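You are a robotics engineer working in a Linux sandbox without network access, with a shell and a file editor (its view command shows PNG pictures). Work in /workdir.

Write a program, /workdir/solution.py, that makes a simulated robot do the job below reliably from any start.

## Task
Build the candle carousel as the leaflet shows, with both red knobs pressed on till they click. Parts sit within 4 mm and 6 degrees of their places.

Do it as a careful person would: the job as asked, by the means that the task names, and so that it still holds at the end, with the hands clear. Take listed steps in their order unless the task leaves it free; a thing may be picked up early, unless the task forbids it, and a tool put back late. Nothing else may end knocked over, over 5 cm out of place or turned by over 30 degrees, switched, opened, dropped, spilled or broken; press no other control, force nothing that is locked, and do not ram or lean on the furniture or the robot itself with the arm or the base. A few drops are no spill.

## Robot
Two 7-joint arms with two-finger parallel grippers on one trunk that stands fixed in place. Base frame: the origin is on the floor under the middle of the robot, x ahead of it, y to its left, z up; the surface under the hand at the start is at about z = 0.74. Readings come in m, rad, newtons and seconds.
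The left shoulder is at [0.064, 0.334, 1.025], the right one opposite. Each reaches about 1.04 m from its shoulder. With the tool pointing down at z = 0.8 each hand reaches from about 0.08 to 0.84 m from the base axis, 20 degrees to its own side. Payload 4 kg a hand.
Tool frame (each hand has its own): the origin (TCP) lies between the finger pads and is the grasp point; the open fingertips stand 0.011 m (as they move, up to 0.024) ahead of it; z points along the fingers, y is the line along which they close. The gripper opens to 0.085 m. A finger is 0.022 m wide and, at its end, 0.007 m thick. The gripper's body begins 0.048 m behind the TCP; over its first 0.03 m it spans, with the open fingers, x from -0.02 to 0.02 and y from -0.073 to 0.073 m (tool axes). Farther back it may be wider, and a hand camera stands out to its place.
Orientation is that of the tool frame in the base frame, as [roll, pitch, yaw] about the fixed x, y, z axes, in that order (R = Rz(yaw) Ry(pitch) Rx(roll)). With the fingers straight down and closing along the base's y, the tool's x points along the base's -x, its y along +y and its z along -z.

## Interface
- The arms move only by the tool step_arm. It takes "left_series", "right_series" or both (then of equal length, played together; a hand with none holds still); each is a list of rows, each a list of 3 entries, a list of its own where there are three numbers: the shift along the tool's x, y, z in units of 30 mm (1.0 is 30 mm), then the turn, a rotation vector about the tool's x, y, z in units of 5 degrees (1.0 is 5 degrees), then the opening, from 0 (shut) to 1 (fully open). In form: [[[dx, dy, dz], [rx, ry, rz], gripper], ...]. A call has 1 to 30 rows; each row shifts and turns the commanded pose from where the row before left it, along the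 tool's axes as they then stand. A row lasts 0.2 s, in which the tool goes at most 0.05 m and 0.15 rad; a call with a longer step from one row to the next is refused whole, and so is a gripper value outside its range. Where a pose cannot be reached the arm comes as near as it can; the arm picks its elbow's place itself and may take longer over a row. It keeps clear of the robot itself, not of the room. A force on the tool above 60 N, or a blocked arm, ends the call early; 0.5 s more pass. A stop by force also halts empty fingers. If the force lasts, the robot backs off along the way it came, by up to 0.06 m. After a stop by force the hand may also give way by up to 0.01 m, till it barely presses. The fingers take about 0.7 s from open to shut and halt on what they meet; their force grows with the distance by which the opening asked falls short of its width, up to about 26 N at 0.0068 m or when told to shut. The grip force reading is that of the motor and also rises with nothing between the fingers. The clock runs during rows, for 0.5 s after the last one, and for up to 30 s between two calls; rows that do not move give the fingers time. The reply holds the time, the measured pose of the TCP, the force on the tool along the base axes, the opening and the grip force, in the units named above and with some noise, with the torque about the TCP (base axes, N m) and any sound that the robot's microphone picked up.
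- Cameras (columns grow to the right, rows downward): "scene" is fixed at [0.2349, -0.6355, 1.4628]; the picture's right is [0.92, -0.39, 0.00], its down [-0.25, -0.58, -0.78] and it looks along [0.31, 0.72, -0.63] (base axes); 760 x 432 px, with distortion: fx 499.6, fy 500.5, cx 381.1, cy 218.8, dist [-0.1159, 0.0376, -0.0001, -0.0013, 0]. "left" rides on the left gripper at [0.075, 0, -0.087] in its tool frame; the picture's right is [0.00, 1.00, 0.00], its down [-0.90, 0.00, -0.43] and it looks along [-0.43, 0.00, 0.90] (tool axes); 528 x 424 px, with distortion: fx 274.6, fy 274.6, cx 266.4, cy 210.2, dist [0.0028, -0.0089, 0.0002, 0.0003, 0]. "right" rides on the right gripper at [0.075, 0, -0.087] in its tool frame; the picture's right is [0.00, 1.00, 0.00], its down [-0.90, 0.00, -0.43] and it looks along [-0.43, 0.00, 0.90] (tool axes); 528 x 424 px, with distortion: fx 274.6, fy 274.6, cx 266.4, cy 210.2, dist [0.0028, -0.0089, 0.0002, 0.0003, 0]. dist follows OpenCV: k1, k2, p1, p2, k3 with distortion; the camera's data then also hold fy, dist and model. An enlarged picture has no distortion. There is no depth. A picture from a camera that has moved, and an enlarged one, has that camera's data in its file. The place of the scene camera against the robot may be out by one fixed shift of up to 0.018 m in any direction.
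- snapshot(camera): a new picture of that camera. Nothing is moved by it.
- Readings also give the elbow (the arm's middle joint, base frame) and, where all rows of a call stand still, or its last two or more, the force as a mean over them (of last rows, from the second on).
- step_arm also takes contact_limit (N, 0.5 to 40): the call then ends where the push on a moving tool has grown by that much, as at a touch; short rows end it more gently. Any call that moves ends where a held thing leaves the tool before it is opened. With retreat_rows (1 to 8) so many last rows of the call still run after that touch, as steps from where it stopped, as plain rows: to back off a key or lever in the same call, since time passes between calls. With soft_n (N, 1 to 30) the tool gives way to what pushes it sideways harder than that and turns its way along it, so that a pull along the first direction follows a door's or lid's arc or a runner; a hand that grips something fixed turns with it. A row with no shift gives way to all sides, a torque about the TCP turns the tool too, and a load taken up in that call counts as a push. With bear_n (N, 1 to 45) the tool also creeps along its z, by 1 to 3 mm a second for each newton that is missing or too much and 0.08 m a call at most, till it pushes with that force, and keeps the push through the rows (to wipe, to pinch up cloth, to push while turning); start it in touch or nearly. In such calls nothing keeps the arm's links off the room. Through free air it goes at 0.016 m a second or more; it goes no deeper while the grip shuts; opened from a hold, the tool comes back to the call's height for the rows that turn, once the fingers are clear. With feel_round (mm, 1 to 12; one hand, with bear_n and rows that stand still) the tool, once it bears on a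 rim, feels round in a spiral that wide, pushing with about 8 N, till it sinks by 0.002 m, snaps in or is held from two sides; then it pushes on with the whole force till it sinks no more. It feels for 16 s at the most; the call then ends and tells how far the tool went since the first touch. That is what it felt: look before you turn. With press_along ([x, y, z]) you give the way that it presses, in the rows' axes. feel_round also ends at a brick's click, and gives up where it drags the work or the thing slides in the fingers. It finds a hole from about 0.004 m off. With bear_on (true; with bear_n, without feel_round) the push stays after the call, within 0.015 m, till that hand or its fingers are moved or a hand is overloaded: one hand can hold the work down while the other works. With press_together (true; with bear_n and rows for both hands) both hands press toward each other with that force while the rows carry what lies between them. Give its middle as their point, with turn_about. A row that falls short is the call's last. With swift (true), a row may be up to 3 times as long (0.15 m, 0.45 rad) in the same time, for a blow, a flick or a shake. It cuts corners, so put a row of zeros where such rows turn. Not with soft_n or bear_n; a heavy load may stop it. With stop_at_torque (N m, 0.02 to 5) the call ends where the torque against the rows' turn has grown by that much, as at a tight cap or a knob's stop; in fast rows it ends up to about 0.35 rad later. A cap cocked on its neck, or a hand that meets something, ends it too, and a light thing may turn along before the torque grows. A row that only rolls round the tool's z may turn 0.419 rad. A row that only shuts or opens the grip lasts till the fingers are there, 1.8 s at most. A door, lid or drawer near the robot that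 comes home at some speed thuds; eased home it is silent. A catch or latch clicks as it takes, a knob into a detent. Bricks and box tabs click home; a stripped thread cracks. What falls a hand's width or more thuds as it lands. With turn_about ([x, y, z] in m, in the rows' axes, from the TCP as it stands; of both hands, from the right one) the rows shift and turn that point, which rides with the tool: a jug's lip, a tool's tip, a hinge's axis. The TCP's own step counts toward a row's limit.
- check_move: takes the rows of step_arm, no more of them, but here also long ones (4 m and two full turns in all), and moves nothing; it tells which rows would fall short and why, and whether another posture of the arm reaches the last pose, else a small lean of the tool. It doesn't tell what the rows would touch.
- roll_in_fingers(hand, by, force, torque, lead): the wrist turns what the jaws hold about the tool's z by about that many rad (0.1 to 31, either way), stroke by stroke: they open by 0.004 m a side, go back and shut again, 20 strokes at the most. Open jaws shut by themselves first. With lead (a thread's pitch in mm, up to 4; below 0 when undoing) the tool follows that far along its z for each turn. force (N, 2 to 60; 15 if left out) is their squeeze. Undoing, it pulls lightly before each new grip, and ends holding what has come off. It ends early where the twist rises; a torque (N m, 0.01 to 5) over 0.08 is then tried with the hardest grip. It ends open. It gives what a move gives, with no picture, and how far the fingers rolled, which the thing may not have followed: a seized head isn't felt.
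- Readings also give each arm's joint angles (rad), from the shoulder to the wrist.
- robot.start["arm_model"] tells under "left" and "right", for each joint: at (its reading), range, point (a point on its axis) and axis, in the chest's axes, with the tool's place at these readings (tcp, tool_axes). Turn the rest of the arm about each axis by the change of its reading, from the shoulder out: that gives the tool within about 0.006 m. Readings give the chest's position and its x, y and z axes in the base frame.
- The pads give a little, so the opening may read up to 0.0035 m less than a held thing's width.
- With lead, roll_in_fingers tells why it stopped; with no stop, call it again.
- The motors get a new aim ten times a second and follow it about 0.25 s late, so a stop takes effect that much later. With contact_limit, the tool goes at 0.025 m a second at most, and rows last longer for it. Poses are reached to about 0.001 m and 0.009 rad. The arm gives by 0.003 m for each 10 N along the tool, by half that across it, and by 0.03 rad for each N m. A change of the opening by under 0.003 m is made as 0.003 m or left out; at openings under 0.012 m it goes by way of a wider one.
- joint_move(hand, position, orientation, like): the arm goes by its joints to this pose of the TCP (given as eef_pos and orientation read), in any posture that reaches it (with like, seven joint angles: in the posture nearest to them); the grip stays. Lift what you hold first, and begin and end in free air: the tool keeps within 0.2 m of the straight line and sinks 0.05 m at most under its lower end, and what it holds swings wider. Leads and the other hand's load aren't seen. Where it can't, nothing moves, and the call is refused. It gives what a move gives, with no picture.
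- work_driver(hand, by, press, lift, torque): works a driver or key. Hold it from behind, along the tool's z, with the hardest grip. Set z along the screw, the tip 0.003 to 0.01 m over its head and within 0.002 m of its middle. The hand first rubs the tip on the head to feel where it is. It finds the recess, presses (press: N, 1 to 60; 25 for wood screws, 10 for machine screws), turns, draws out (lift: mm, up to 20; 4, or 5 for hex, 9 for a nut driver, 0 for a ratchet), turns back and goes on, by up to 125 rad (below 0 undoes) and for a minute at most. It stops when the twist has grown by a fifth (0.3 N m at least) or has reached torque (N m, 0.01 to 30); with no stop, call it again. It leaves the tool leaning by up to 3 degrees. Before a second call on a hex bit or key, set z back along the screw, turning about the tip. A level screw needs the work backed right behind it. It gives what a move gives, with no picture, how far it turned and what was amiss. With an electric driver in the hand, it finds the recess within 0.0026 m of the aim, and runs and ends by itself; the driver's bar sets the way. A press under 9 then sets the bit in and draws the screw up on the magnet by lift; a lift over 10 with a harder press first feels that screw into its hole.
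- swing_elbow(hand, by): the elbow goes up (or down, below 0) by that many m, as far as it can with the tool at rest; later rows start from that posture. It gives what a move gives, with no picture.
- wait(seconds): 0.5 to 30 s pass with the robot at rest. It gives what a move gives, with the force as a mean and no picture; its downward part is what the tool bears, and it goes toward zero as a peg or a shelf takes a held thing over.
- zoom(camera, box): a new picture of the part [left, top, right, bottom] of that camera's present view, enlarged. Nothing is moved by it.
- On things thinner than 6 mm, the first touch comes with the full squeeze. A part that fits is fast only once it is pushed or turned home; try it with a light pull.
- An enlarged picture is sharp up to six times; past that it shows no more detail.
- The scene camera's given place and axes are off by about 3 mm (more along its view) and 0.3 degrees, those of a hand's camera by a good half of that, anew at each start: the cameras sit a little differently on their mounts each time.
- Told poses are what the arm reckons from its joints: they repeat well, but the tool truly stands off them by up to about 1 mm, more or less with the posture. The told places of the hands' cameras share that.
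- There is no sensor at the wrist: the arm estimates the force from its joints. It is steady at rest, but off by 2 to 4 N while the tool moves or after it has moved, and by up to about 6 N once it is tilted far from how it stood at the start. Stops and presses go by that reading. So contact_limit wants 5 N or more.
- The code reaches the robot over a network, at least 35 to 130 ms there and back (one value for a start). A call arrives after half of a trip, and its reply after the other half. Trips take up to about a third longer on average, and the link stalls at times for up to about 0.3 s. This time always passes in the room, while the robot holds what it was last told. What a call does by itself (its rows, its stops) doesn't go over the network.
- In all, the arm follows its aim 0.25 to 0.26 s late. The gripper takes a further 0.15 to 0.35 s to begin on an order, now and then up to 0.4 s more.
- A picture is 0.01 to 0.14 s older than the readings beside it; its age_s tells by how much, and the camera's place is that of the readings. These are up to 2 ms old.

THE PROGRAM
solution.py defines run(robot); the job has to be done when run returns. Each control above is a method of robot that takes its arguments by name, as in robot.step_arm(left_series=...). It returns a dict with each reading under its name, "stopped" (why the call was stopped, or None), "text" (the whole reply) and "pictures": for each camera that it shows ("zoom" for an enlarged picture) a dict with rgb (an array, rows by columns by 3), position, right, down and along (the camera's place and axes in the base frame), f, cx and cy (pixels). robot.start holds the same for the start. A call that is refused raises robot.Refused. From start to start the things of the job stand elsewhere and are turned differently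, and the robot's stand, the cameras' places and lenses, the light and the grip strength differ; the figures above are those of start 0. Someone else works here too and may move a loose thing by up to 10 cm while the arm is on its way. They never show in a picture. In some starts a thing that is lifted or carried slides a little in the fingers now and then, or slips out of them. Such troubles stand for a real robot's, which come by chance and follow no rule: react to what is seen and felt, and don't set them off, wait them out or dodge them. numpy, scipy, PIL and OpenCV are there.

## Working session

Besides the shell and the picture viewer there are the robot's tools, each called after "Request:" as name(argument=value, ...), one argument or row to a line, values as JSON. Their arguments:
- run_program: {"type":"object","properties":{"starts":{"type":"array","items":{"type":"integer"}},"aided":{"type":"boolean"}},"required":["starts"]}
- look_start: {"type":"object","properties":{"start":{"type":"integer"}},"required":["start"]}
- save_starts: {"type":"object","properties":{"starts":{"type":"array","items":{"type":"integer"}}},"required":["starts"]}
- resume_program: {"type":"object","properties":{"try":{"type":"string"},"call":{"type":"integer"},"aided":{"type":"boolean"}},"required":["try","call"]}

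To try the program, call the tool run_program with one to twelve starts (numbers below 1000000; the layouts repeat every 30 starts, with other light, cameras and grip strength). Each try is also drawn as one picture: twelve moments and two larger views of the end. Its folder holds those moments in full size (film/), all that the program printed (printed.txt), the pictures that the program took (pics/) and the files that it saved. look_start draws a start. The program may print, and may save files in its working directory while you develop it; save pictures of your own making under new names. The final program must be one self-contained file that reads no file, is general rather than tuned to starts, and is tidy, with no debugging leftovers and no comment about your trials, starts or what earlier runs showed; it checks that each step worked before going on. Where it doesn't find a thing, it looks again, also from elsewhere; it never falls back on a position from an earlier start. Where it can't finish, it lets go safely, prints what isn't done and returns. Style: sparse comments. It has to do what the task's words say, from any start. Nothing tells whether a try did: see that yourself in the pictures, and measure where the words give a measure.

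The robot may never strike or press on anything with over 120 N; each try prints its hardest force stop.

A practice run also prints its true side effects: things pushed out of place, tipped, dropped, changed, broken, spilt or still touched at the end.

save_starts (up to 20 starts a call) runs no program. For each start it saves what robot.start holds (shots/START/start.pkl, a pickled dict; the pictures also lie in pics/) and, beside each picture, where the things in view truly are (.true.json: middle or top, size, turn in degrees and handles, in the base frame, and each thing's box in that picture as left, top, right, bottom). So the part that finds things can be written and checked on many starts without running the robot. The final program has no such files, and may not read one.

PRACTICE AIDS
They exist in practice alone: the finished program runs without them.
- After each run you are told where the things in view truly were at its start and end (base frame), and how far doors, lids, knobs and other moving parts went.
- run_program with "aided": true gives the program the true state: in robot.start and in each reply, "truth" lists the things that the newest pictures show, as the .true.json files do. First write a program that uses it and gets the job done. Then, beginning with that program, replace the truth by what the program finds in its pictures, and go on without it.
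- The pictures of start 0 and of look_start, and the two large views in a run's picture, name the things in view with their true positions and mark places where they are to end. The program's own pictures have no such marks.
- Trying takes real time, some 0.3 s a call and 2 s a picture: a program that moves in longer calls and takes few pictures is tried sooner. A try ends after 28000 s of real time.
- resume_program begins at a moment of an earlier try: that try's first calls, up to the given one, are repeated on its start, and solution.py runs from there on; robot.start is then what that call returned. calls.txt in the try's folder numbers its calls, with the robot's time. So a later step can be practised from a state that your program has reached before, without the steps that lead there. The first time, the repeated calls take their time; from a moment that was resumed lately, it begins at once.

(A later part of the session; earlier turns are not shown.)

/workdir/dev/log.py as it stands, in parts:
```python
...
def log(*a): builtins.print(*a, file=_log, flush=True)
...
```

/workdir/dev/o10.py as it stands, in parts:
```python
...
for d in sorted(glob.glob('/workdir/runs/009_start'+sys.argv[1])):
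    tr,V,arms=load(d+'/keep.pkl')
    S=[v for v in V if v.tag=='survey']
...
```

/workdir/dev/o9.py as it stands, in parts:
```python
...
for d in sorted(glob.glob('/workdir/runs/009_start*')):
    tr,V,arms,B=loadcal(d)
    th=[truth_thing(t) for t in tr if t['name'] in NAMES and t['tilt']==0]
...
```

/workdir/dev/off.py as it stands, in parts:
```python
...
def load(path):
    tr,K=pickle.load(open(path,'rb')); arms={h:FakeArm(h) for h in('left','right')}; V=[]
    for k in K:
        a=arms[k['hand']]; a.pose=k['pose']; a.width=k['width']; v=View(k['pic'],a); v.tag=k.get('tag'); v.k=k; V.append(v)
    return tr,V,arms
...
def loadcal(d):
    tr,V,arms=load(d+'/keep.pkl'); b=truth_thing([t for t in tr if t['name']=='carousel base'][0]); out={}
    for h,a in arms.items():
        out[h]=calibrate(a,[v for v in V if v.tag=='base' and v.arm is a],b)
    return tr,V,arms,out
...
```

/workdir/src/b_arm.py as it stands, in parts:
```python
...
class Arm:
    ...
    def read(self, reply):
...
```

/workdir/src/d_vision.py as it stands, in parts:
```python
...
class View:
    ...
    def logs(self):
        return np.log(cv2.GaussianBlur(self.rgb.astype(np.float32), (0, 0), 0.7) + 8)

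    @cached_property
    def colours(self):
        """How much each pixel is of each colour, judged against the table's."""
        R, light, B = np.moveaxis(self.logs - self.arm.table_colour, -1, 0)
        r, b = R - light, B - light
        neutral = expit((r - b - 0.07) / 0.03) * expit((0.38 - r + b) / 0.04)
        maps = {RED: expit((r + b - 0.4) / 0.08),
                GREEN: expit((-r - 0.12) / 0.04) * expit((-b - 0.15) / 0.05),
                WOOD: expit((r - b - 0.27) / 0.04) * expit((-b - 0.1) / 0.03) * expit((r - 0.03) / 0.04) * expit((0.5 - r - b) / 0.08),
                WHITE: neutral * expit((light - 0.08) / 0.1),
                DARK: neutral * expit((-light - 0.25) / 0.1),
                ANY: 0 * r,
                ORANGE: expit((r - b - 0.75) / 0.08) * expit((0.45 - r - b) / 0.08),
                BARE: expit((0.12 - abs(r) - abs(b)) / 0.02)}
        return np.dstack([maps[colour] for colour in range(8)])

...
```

View /workdir/pics/a.png

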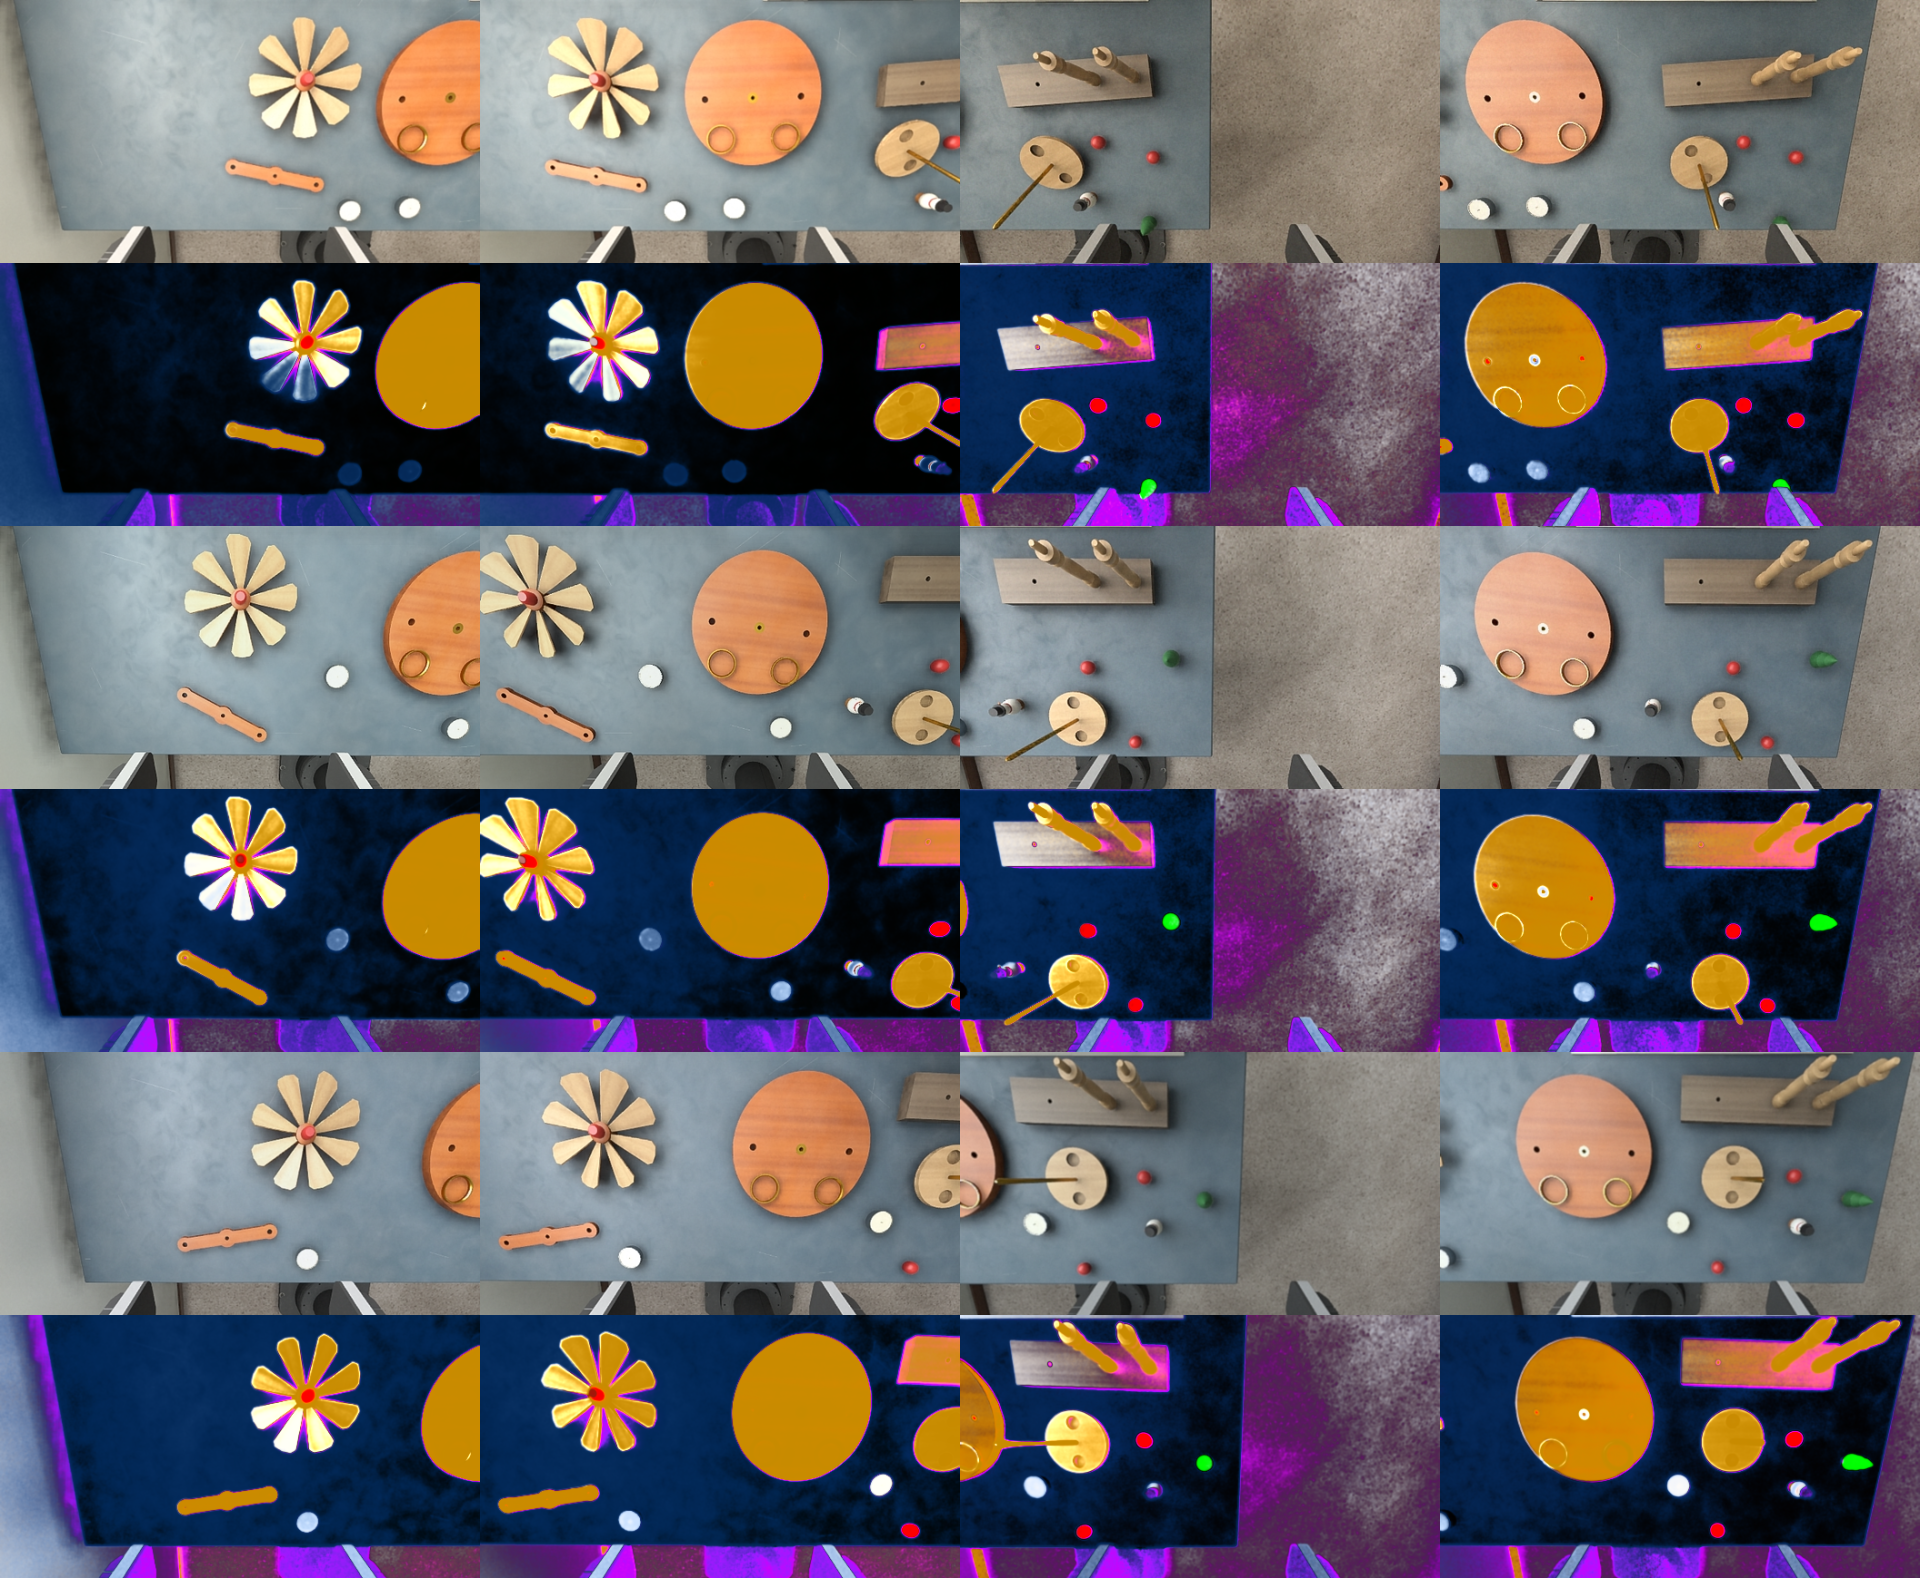

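```bash
cd /workdir && python3 - <<'E'
s=open('src/d_vision.py').read()
s=s.replace('''        return np.log(cv2.GaussianBlur(self.rgb.astype(np.float32), (0, 0), 0.7) + 8)
''','''        """Logarithms of red to green, of green, and of blue to green."""
        logs = np.log(cv2.GaussianBlur(self.rgb.astype(np.float32), (0, 0), 0.7) + 8)
        return logs - logs[..., 1:2] * np.float32([1, 0, 1])
''')
s=s.replace('''        R, light, B = np.moveaxis(self.logs - self.arm.table_colour, -1, 0)
        r, b = R - light, B - light
''','''        r, light, b = np.moveaxis(self.logs - self.arm.table_colour, -1, 0)
''')
s=s.replace("expit((r - b - 0.07) / 0.03)","expit((r - b - 0.06) / 0.025)")
open('src/d_vision.py','w').write(s)
s=open('dev/o10.py').read()
s=s.replace("tr,V,arms=load(d+'/keep.pkl')","tr,V,arms,B=loadcal(d)")
open('dev/o10.py','w').write(s)
E
cd dev; python3 o10.py '1*' > /tmp/x1 & python3 o10.py '[2-9]' ; wait; cat /tmp/x1
```

```text
_start2 base 0.46 1 | fan 0.64 1 | bloc 0.62 1 | turn 0.58 1 | pill 0.46 1 | pill 0.35 1 | brid 0.83 1 | teal 0.84 1 | teal 0.83 1 | snow 0.42 1 | tree 0.66 1 | knob 0.67 2 | knob 0.60 1 43.6
_start3 base 0.50 1 | fan 0.58 1 | bloc 0.48 1 | turn 0.35 1 | pill 0.45 1 | pill 0.35 1 | brid 0.74 1 | teal 0.80 0 | teal 0.55 0 | snow 0.36 1 | tree 0.66 1 | knob 0.66 1 | knob 0.51 1 40.6
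_start4 base 0.40 1 | fan 0.66 1 | bloc 0.68 0 | turn 0.64 1 | pill 0.47 1 | pill 0.42 1 | brid 0.78 0 | teal 0.85 0 | teal 0.84 0 | snow 0.41 1 | tree 0.66 1 | knob 0.61 1 | knob 0.53 2 29.6
_start6 base 0.48 1 | fan 0.71 1 | bloc 0.68 0 | turn 0.62 1 | pill 0.49 1 | pill 0.43 1 | brid 0.80 1 | teal 0.87 1 | teal 0.80 0 | snow 0.40 1 | tree 0.59 1 | knob 0.64 2 | knob 0.63 1 51.4
_start7 base 0.76 1 | fan 0.71 1 | bloc 0.77 1 | turn 0.53 11!!! | pill 0.36 1 | pill 0.33 1 | brid 0.80 1 | teal 0.83 1 | teal 0.79 1 | snow 0.41 1 | tree 0.63 1 | knob 0.45 0 | knob 0.39 0 24.0
_start8 base 0.48 1 | fan 0.69 1 | bloc 0.65 1 | turn 0.76 1 | pill 0.47 1 | pill 0.43 1 | brid 0.81 1 | teal 0.83 1 | teal 0.81 1 | snow 0.37 1 | tree 0.65 1 | knob 0.58 2 | knob 0.55 2 60.1
_start9 base 0.48 1 | fan 0.70 1 | bloc 0.52 1 | turn 0.54 1 | pill 0.35 1 | pill 0.38 2 | brid 0.80 1 | teal 0.85 1 | teal 0.76 0 | snow 0.40 1 | tree 0.70 1 | knob 0.57 1 | knob 0.40 1 24.7
start10 base 0.47 0 | fan 0.65 1 | bloc 0.47 1 | turn 0.34 10!!! | pill 0.46 1 | pill 0.35 1 | brid 0.79 2 | teal 0.80 1 | teal 0.65 1 | snow 0.45 1 | tree 0.63 1 | knob 0.45 3 | knob 0.33 6!!! 44.7
start13 base 0.48 1 | fan 0.58 1 | bloc 0.66 1 | turn 0.46 33!!! | pill 0.47 2 | pill 0.33 1 | brid 0.84 1 | teal 0.64 1 | teal 0.59 0 | snow 0.46 1 | tree 0.71 2 | knob 0.43 2 | knob 0.40 1 50.1
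start14 base 0.51 1 | fan 0.69 0 | bloc 0.56 1 | turn 0.58 1 | pill 0.35 0 | pill 0.35 1 | brid 0.80 0 | teal 0.82 0 | teal 0.81 0 | snow 0.52 1 | tree 0.61 1 | knob 0.46 3 | knob 0.46 1 32.0
start16 base 0.51 1 | fan 0.70 0 | bloc 0.64 1 | turn 0.63 1 | pill 0.47 2 | pill 0.38 1 | brid 0.80 1 | teal 0.86 1 | teal 0.77 1 | snow 0.49 1 | tree 0.69 2 | knob 0.65 0 | knob 0.53 3 25.0
start19 base 0.48 0 | fan 0.64 1 | bloc 0.72 1 | turn 0.39 10!!! | pill 0.35 1 | pill 0.34 1 | brid 0.77 1 | teal 0.78 0 | teal 0.70 1 | snow 0.37 1 | tree 0.65 1 | knob 0.57 1 | knob 0.49 1 37.5
```

```bash
cd /workdir; ls; ls src dev runs; wc -l src/*.py; cat src/a_geom.py src/b_arm.py
```

```text
dev
mont.py
pics
runs
shots
show_starts.py
solution.py
src
start0
dev:
k0.py
k1.py
lib0.py
log.py
m1.py
mk.py
o1.py
o10.py
o2.py
o3.py
o4.py
o5.py
o6.py
o7.py
o8.py
o9.py
off.py
p1.py
p2.py
pfit.py
rect.py
t1.py
t2.py
t3.py
t4.py
t5.py
t6.py

runs:
002_start0
003_start2
004_start3
005_start3
006_start3
007_start3
008_start0
008_start1
008_start5
009_start10
009_start13
009_start14
009_start16
009_start19
009_start2
009_start3
009_start4
009_start6
009_start7
009_start8
009_start9

src:
a_geom.py
b_arm.py
c_models.py
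d_vision.py
e_find.py
  119 src/a_geom.py
  174 src/b_arm.py
  180 src/c_models.py
  186 src/d_vision.py
  111 src/e_find.py
  770 total
"""Builds the candle carousel: turntable, figures, tealights, pillars, bridge, knobs, fan."""
import math
from functools import cached_property

import cv2
import numpy as np
from scipy.optimize import least_squares
from scipy.spatial import cKDTree
from scipy.spatial.transform import Rotation
from scipy.special import expit

MM = 0.001
DEG = math.pi / 180
TABLE = 0.74
LEAFLETS_X, LEAFLETS_TOP = 0.765, 1.01
UP = np.array([0.0, 0.0, 1.0])


class Trouble(Exception):
    """A step did not work; it may be tried again."""


# ---------------------------------------------------------------- geometry

def rot(v):
    return cv2.Rodrigues(np.asarray(v, float))[0]


def rotvec(R):
    return Rotation.from_matrix(R).as_rotvec()


def rot_y(a):
    c, s = math.cos(a), math.sin(a)
    return np.array([[c, 0, s], [0, 1, 0], [-s, 0, c]])


def rot_z(a):
    c, s = math.cos(a), math.sin(a)
    return np.array([[c, -s, 0], [s, c, 0], [0, 0, 1]])


def frame(p=(0, 0, 0), R=None):
    T = np.eye(4)
    T[:3, 3] = p
    if R is not None:
        T[:3, :3] = R
    return T


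def inverse(T):
    return frame(-T[:3, :3].T @ T[:3, 3], T[:3, :3].T)


def apply(T, P):
    return np.asarray(P, float) @ T[:3, :3].T + T[:3, 3]


def shifted(T, d):
    return frame(T[:3, 3] + d, T[:3, :3])


def turned(T, R, about):
    return frame(about + R @ (T[:3, 3] - about), R @ T[:3, :3])


def norm(v):
    return float(np.linalg.norm(v))


def unit(v):
    return v / np.maximum(np.linalg.norm(v, axis=-1, keepdims=True), 1e-12)


def wrap(a, period=2 * math.pi):
    return (a + period / 2) % period - period / 2


def heading(v):
    return math.atan2(v[1], v[0])


def level(a):
    return np.array([math.cos(a), math.sin(a), 0.0])


def angle(a, b):
    return math.acos(np.clip(unit(a) @ unit(b), -1, 1))


def swing(a, b):
    """The least rotation that takes direction a to b."""
    axis = np.cross(a, b)
    return rot(unit(axis if norm(axis) > 1e-9 else np.cross(a, [0.6, 0.8, 0.0])) * angle(a, b))


def pointing(azimuth, tilt):
    """Tool axes with the hand camera behind the fingers as seen along azimuth, fingers leaning that way by tilt."""
    return rot_z(azimuth) @ rot_y(-tilt) @ np.diag([-1.0, 1.0, -1.0])


def between(A, B, t):
    R = A[:3, :3] @ rot(rotvec(A[:3, :3].T @ B[:3, :3]) * t)
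    return frame(A[:3, 3] + t * (B[:3, 3] - A[:3, 3]), R)


def gap(A, B):
    return norm(A[:3, 3] - B[:3, 3]), norm(rotvec(A[:3, :3].T @ B[:3, :3]))


def path_through(poses, step, turn):
    out = []
    for A, B in zip(poses, poses[1:]):
        d, a = gap(A, B)
        n = max(1, math.ceil(max(d / step, a / turn)))
        out += [between(A, B, (i + 1) / n) for i in range(n)]
    return out


# ---------------------------------------------------------------- arms

UPPER_ARM, FOREARM, WRIST = 0.421, 0.314, 0.31
SIDE = {"left": 1, "right": -1}
JOINT_SIGNS = {"left": np.array([-1, 1, 1, 1, 1, 1, 1]), "right": np.array([1, 1, -1, 1, -1, 1, -1])}
JOINT_LOW = np.array([-2.5, -0.05, -3.05, 0.15, -2.5, 0.0, -3.05])
JOINT_HIGH = np.array([2.5, 2.2, 3.05, 2.53, 2.5, 2.04, 3.05])
FULL_OPENING = 0.085
CAMERA_MOUNT = frame([0.075, 0, -0.087], np.array([[0, -0.903, -0.43], [1, 0, 0], [0, -0.43, 0.903]]))


def fingertip(opening):
    return -0.033 + math.sqrt(0.057 ** 2 - (opening / 2 - 0.0063) ** 2)


def hand_boxes(opening):
    """Rows of (low corner, high corner) in the tool frame; the first six are the fingers."""
    w, t = opening / 2 / MM, fingertip(opening) / MM
    boxes = []
    for x, inner, outer, back, front in ((11, w, w + 7, t - 7, t), (11, w, w + 14, t - 39, t - 6),
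                                         (18, w - 2, w + 31, -50, t - 39)):
        boxes += [[-x, inner, back, x, outer, front], [-x, -outer, back, x, -inner, front]]
    boxes += [[-20, -73, -103, 20, 73, -48], [-39, -24, -330, 39, 24, -101], [-28, -39, -330, 28, 39, -101],
              [35, -15, -128, 100, 15, -83], [30, -52, -172, 80, 52, -137], [-58, -22, -123, -28, 22, -84]]
    return np.array(boxes).reshape(-1, 2, 3) * MM


def box_distance(boxes, P):
    """Signed distance of each point (columns) to each box (rows)."""
    d = np.maximum(boxes[:, None, 0] - P, P - boxes[:, None, 1])
    return np.sqrt((np.maximum(d, 0) ** 2).sum(-1)) + np.minimum(d.max(-1), 0)


def boxes_hide(boxes, P, eye):
    t = (boxes[:, :, None] - P) / (eye - P + 1e-12)
    near, far = t.min(1).max(-1), t.max(1).min(-1)
    return ((near < far) & (far > 0) & (near < 1)).any(0)


def box_corners(boxes):
    pick = np.array([[i, j, k] for i in (0, 1) for j in (0, 1) for k in (0, 1)])
    return boxes[:, pick, np.arange(3)].reshape(-1, 3)


class Arm:
    def __init__(self, robot, name):
        self.robot, self.name = robot, name
        self.shoulder = np.array([0.06, 0.33 * SIDE[name], 1.025])
        self.camera_error, self.offset = np.eye(4), np.zeros(3)
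        self.opening = FULL_OPENING
        self.read(robot.start)
        self.commanded = self.pose

    def read(self, reply):
        name = self.name
        axes = Rotation.from_euler("xyz", reply[name + "_orientation"]).as_matrix()
        self.pose = frame(self.offset + reply[name + "_eef_pos"], axes)
        self.width = reply[name + "_width"]
        self.force = np.array(reply[name + "_force"], float)
        self.joints = np.array(reply[name + "_joint angles"], float)
        self.clicked = "click" in reply["text"].lower()

    def adjust(self, offset):
        self.pose, self.commanded = (shifted(T, offset - self.offset) for T in (self.pose, self.commanded))
        self.offset = offset

    def posture(self, T):
        """Joint angles for a pose with the elbow up, or None where it is out of reach."""
        w = T[:3, 3] - WRIST * T[:3, 2] - self.shoulder
        d = norm(w)
        if not 0.25 < d < UPPER_ARM + FOREARM:
            return None
        bend = math.acos((d * d - UPPER_ARM ** 2 - FOREARM ** 2) / (2 * UPPER_ARM * FOREARM))
        pitch = math.acos(w[2] / d) - math.acos((UPPER_ARM ** 2 - FOREARM ** 2 + d * d) / (2 * d * UPPER_ARM))
        M = (rot_z(heading(w)) @ rot_y(pitch + bend)).T @ T[:3, :3]
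        wrist = [math.atan2(M[1, 2], M[0, 2]), math.acos(min(1, max(-1, M[2, 2]))), math.atan2(-M[2, 1], M[2, 0])]
        return np.array([heading(w), pitch, 0, bend] + wrist) * JOINT_SIGNS[self.name]

    def slack(self, T):
        """How far the joints stay from their limits at a pose (rad), and the wrist's roll there."""
        q = self.posture(T)
        if q is None:
            return -1.0, 0.0
        return float(min((q - JOINT_LOW).min(), (JOINT_HIGH - q).min())), float(q[6])

    def sweep(self, A, B):
        """Poses from A to B along which the wrist rolls evenly, so that it never meets its stop."""
        first, last = self.slack(A)[1], self.slack(B)[1]
        lean = rotvec(swing(A[:3, 2], B[:3, 2]))
        count = math.ceil(max(gap(A, B)[0] / 0.02, norm(lean) / 0.12, abs(last - first) / 0.12, 1))
        poses = []
        for t in np.arange(1, count) / count:
            T = frame(A[:3, 3] + t * (B[:3, 3] - A[:3, 3]), rot(lean * t) @ A[:3, :3])
            poses.append(self.rolled(T, first + t * (last - first) - self.slack(T)[1]))
        return poses + [B]

    def rolled(self, T, by):
        return T @ frame(R=rot_z(by * SIDE[self.name]))

    def rows(self, poses):
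        """Rows for step_arm, in the steps of 0.1 mm and 1 mrad that the robot keeps, and the pose after each."""
        T, rows, reached = self.commanded, [], []
        for goal in poses:
            d = np.round(T[:3, :3].T @ (goal[:3, 3] - T[:3, 3]), 4)
            w = np.round(rotvec(T[:3, :3].T @ goal[:3, :3]), 3)
            rows.append([(d / 0.03).tolist(), (w / (5 * DEG)).tolist(), self.opening / FULL_OPENING])
            T = T @ frame(d, rot(w))
            reached.append(T)
        return rows, reached

    def play(self, poses, free=True, **options):
        """Runs through the poses, a row each; returns why it was stopped, if it was."""
        for first in range(0, len(poses), 30):
            rows, reached = self.rows(poses[first:first + 30])
            reply = self.robot.step_arm(**{self.name + "_series": rows}, **options)
            self.read(reply)
            self.commanded = reached[-1]
            if reply["stopped"] or "bear_n" in options or gap(self.commanded, self.pose)[0] > 0.02:
                self.commanded = self.pose
                if reply["stopped"]:
                    return reply["stopped"]
        if free:
            self.commanded = between(self.commanded, self.pose, 0.25)
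        return None

    def glide(self, poses, step=0.04, turn=0.13, rest=1, **options):
        """Moves through the poses, easing in and out."""
        poses = [self.commanded] + list(poses)
        lengths = [max(d / step, a / turn, 1e-6) for d, a in map(gap, poses, poses[1:])]
        marks = np.concatenate([[0], np.cumsum(lengths)])
        n = math.ceil(marks[-1]) + (2 if marks[-1] > 0.5 else 0)
        pace = np.minimum(1, np.minimum(np.arange(n) + 0.7, n - np.arange(n) - 0.3) / 2.5)
        path = []
        for s in np.cumsum(pace) / pace.sum() * marks[-1]:
            i = min(np.searchsorted(marks, s, "right") - 1, len(lengths) - 1)
            path.append(between(poses[i], poses[i + 1], (s - marks[i]) / lengths[i]))
        return self.play(path + [path[-1]] * rest, **options)

    def creep(self, T, limit, step=0.002):
        """Moves slowly to a pose; returns whether something was in the way."""
        path = path_through([self.commanded, T], step, 0.03)
        return self.play(path, free=False, contact_limit=limit) is not None

    def jaws(self, opening):
        self.opening = min(opening, FULL_OPENING)
        self.play([self.commanded], free=False)

    def reconfigure(self, T):
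        reply = self.robot.joint_move(hand=self.name, position=T[:3, 3].tolist(), like=self.posture(T).tolist(),
                                      orientation=Rotation.from_matrix(T[:3, :3]).as_euler("xyz").tolist())
        self.read(reply)
        self.commanded = self.pose

    def viewpoint(self, target, distance, azimuth, tilt):
        """The tool pose that centres a point in the hand camera."""
        R = pointing(azimuth, tilt)
        return frame(target - R @ apply(CAMERA_MOUNT, [0, 0, distance]), R)

    def picture(self, points=None):
        """An enlarged picture that takes in the points, or the whole view."""
        lens = self.robot.start["pictures"][self.name]
        height, width = lens["rgb"].shape[:2]
        low, high = np.zeros(2), np.array([width, height], float)
        if points is not None:
            P = apply(inverse(self.pose @ CAMERA_MOUNT), points)
            uv = lens["f"] * P[:, :2] / np.maximum(P[:, 2:], 0.02) + [lens["cx"], lens["cy"]]
            uv = np.clip(uv, 0, high)
            half = high / 2 * np.clip((np.ptp(uv, axis=0) / high).max(), 1 / 6, 1)
            middle = np.clip((uv.min(0) + uv.max(0)) / 2, half, high - half)
            low, high = middle - half, middle + half
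        box = [int(round(v)) for v in (*low, *high)]
        return View(self.robot.zoom(camera=self.name, box=box)["pictures"]["zoom"], self)
```

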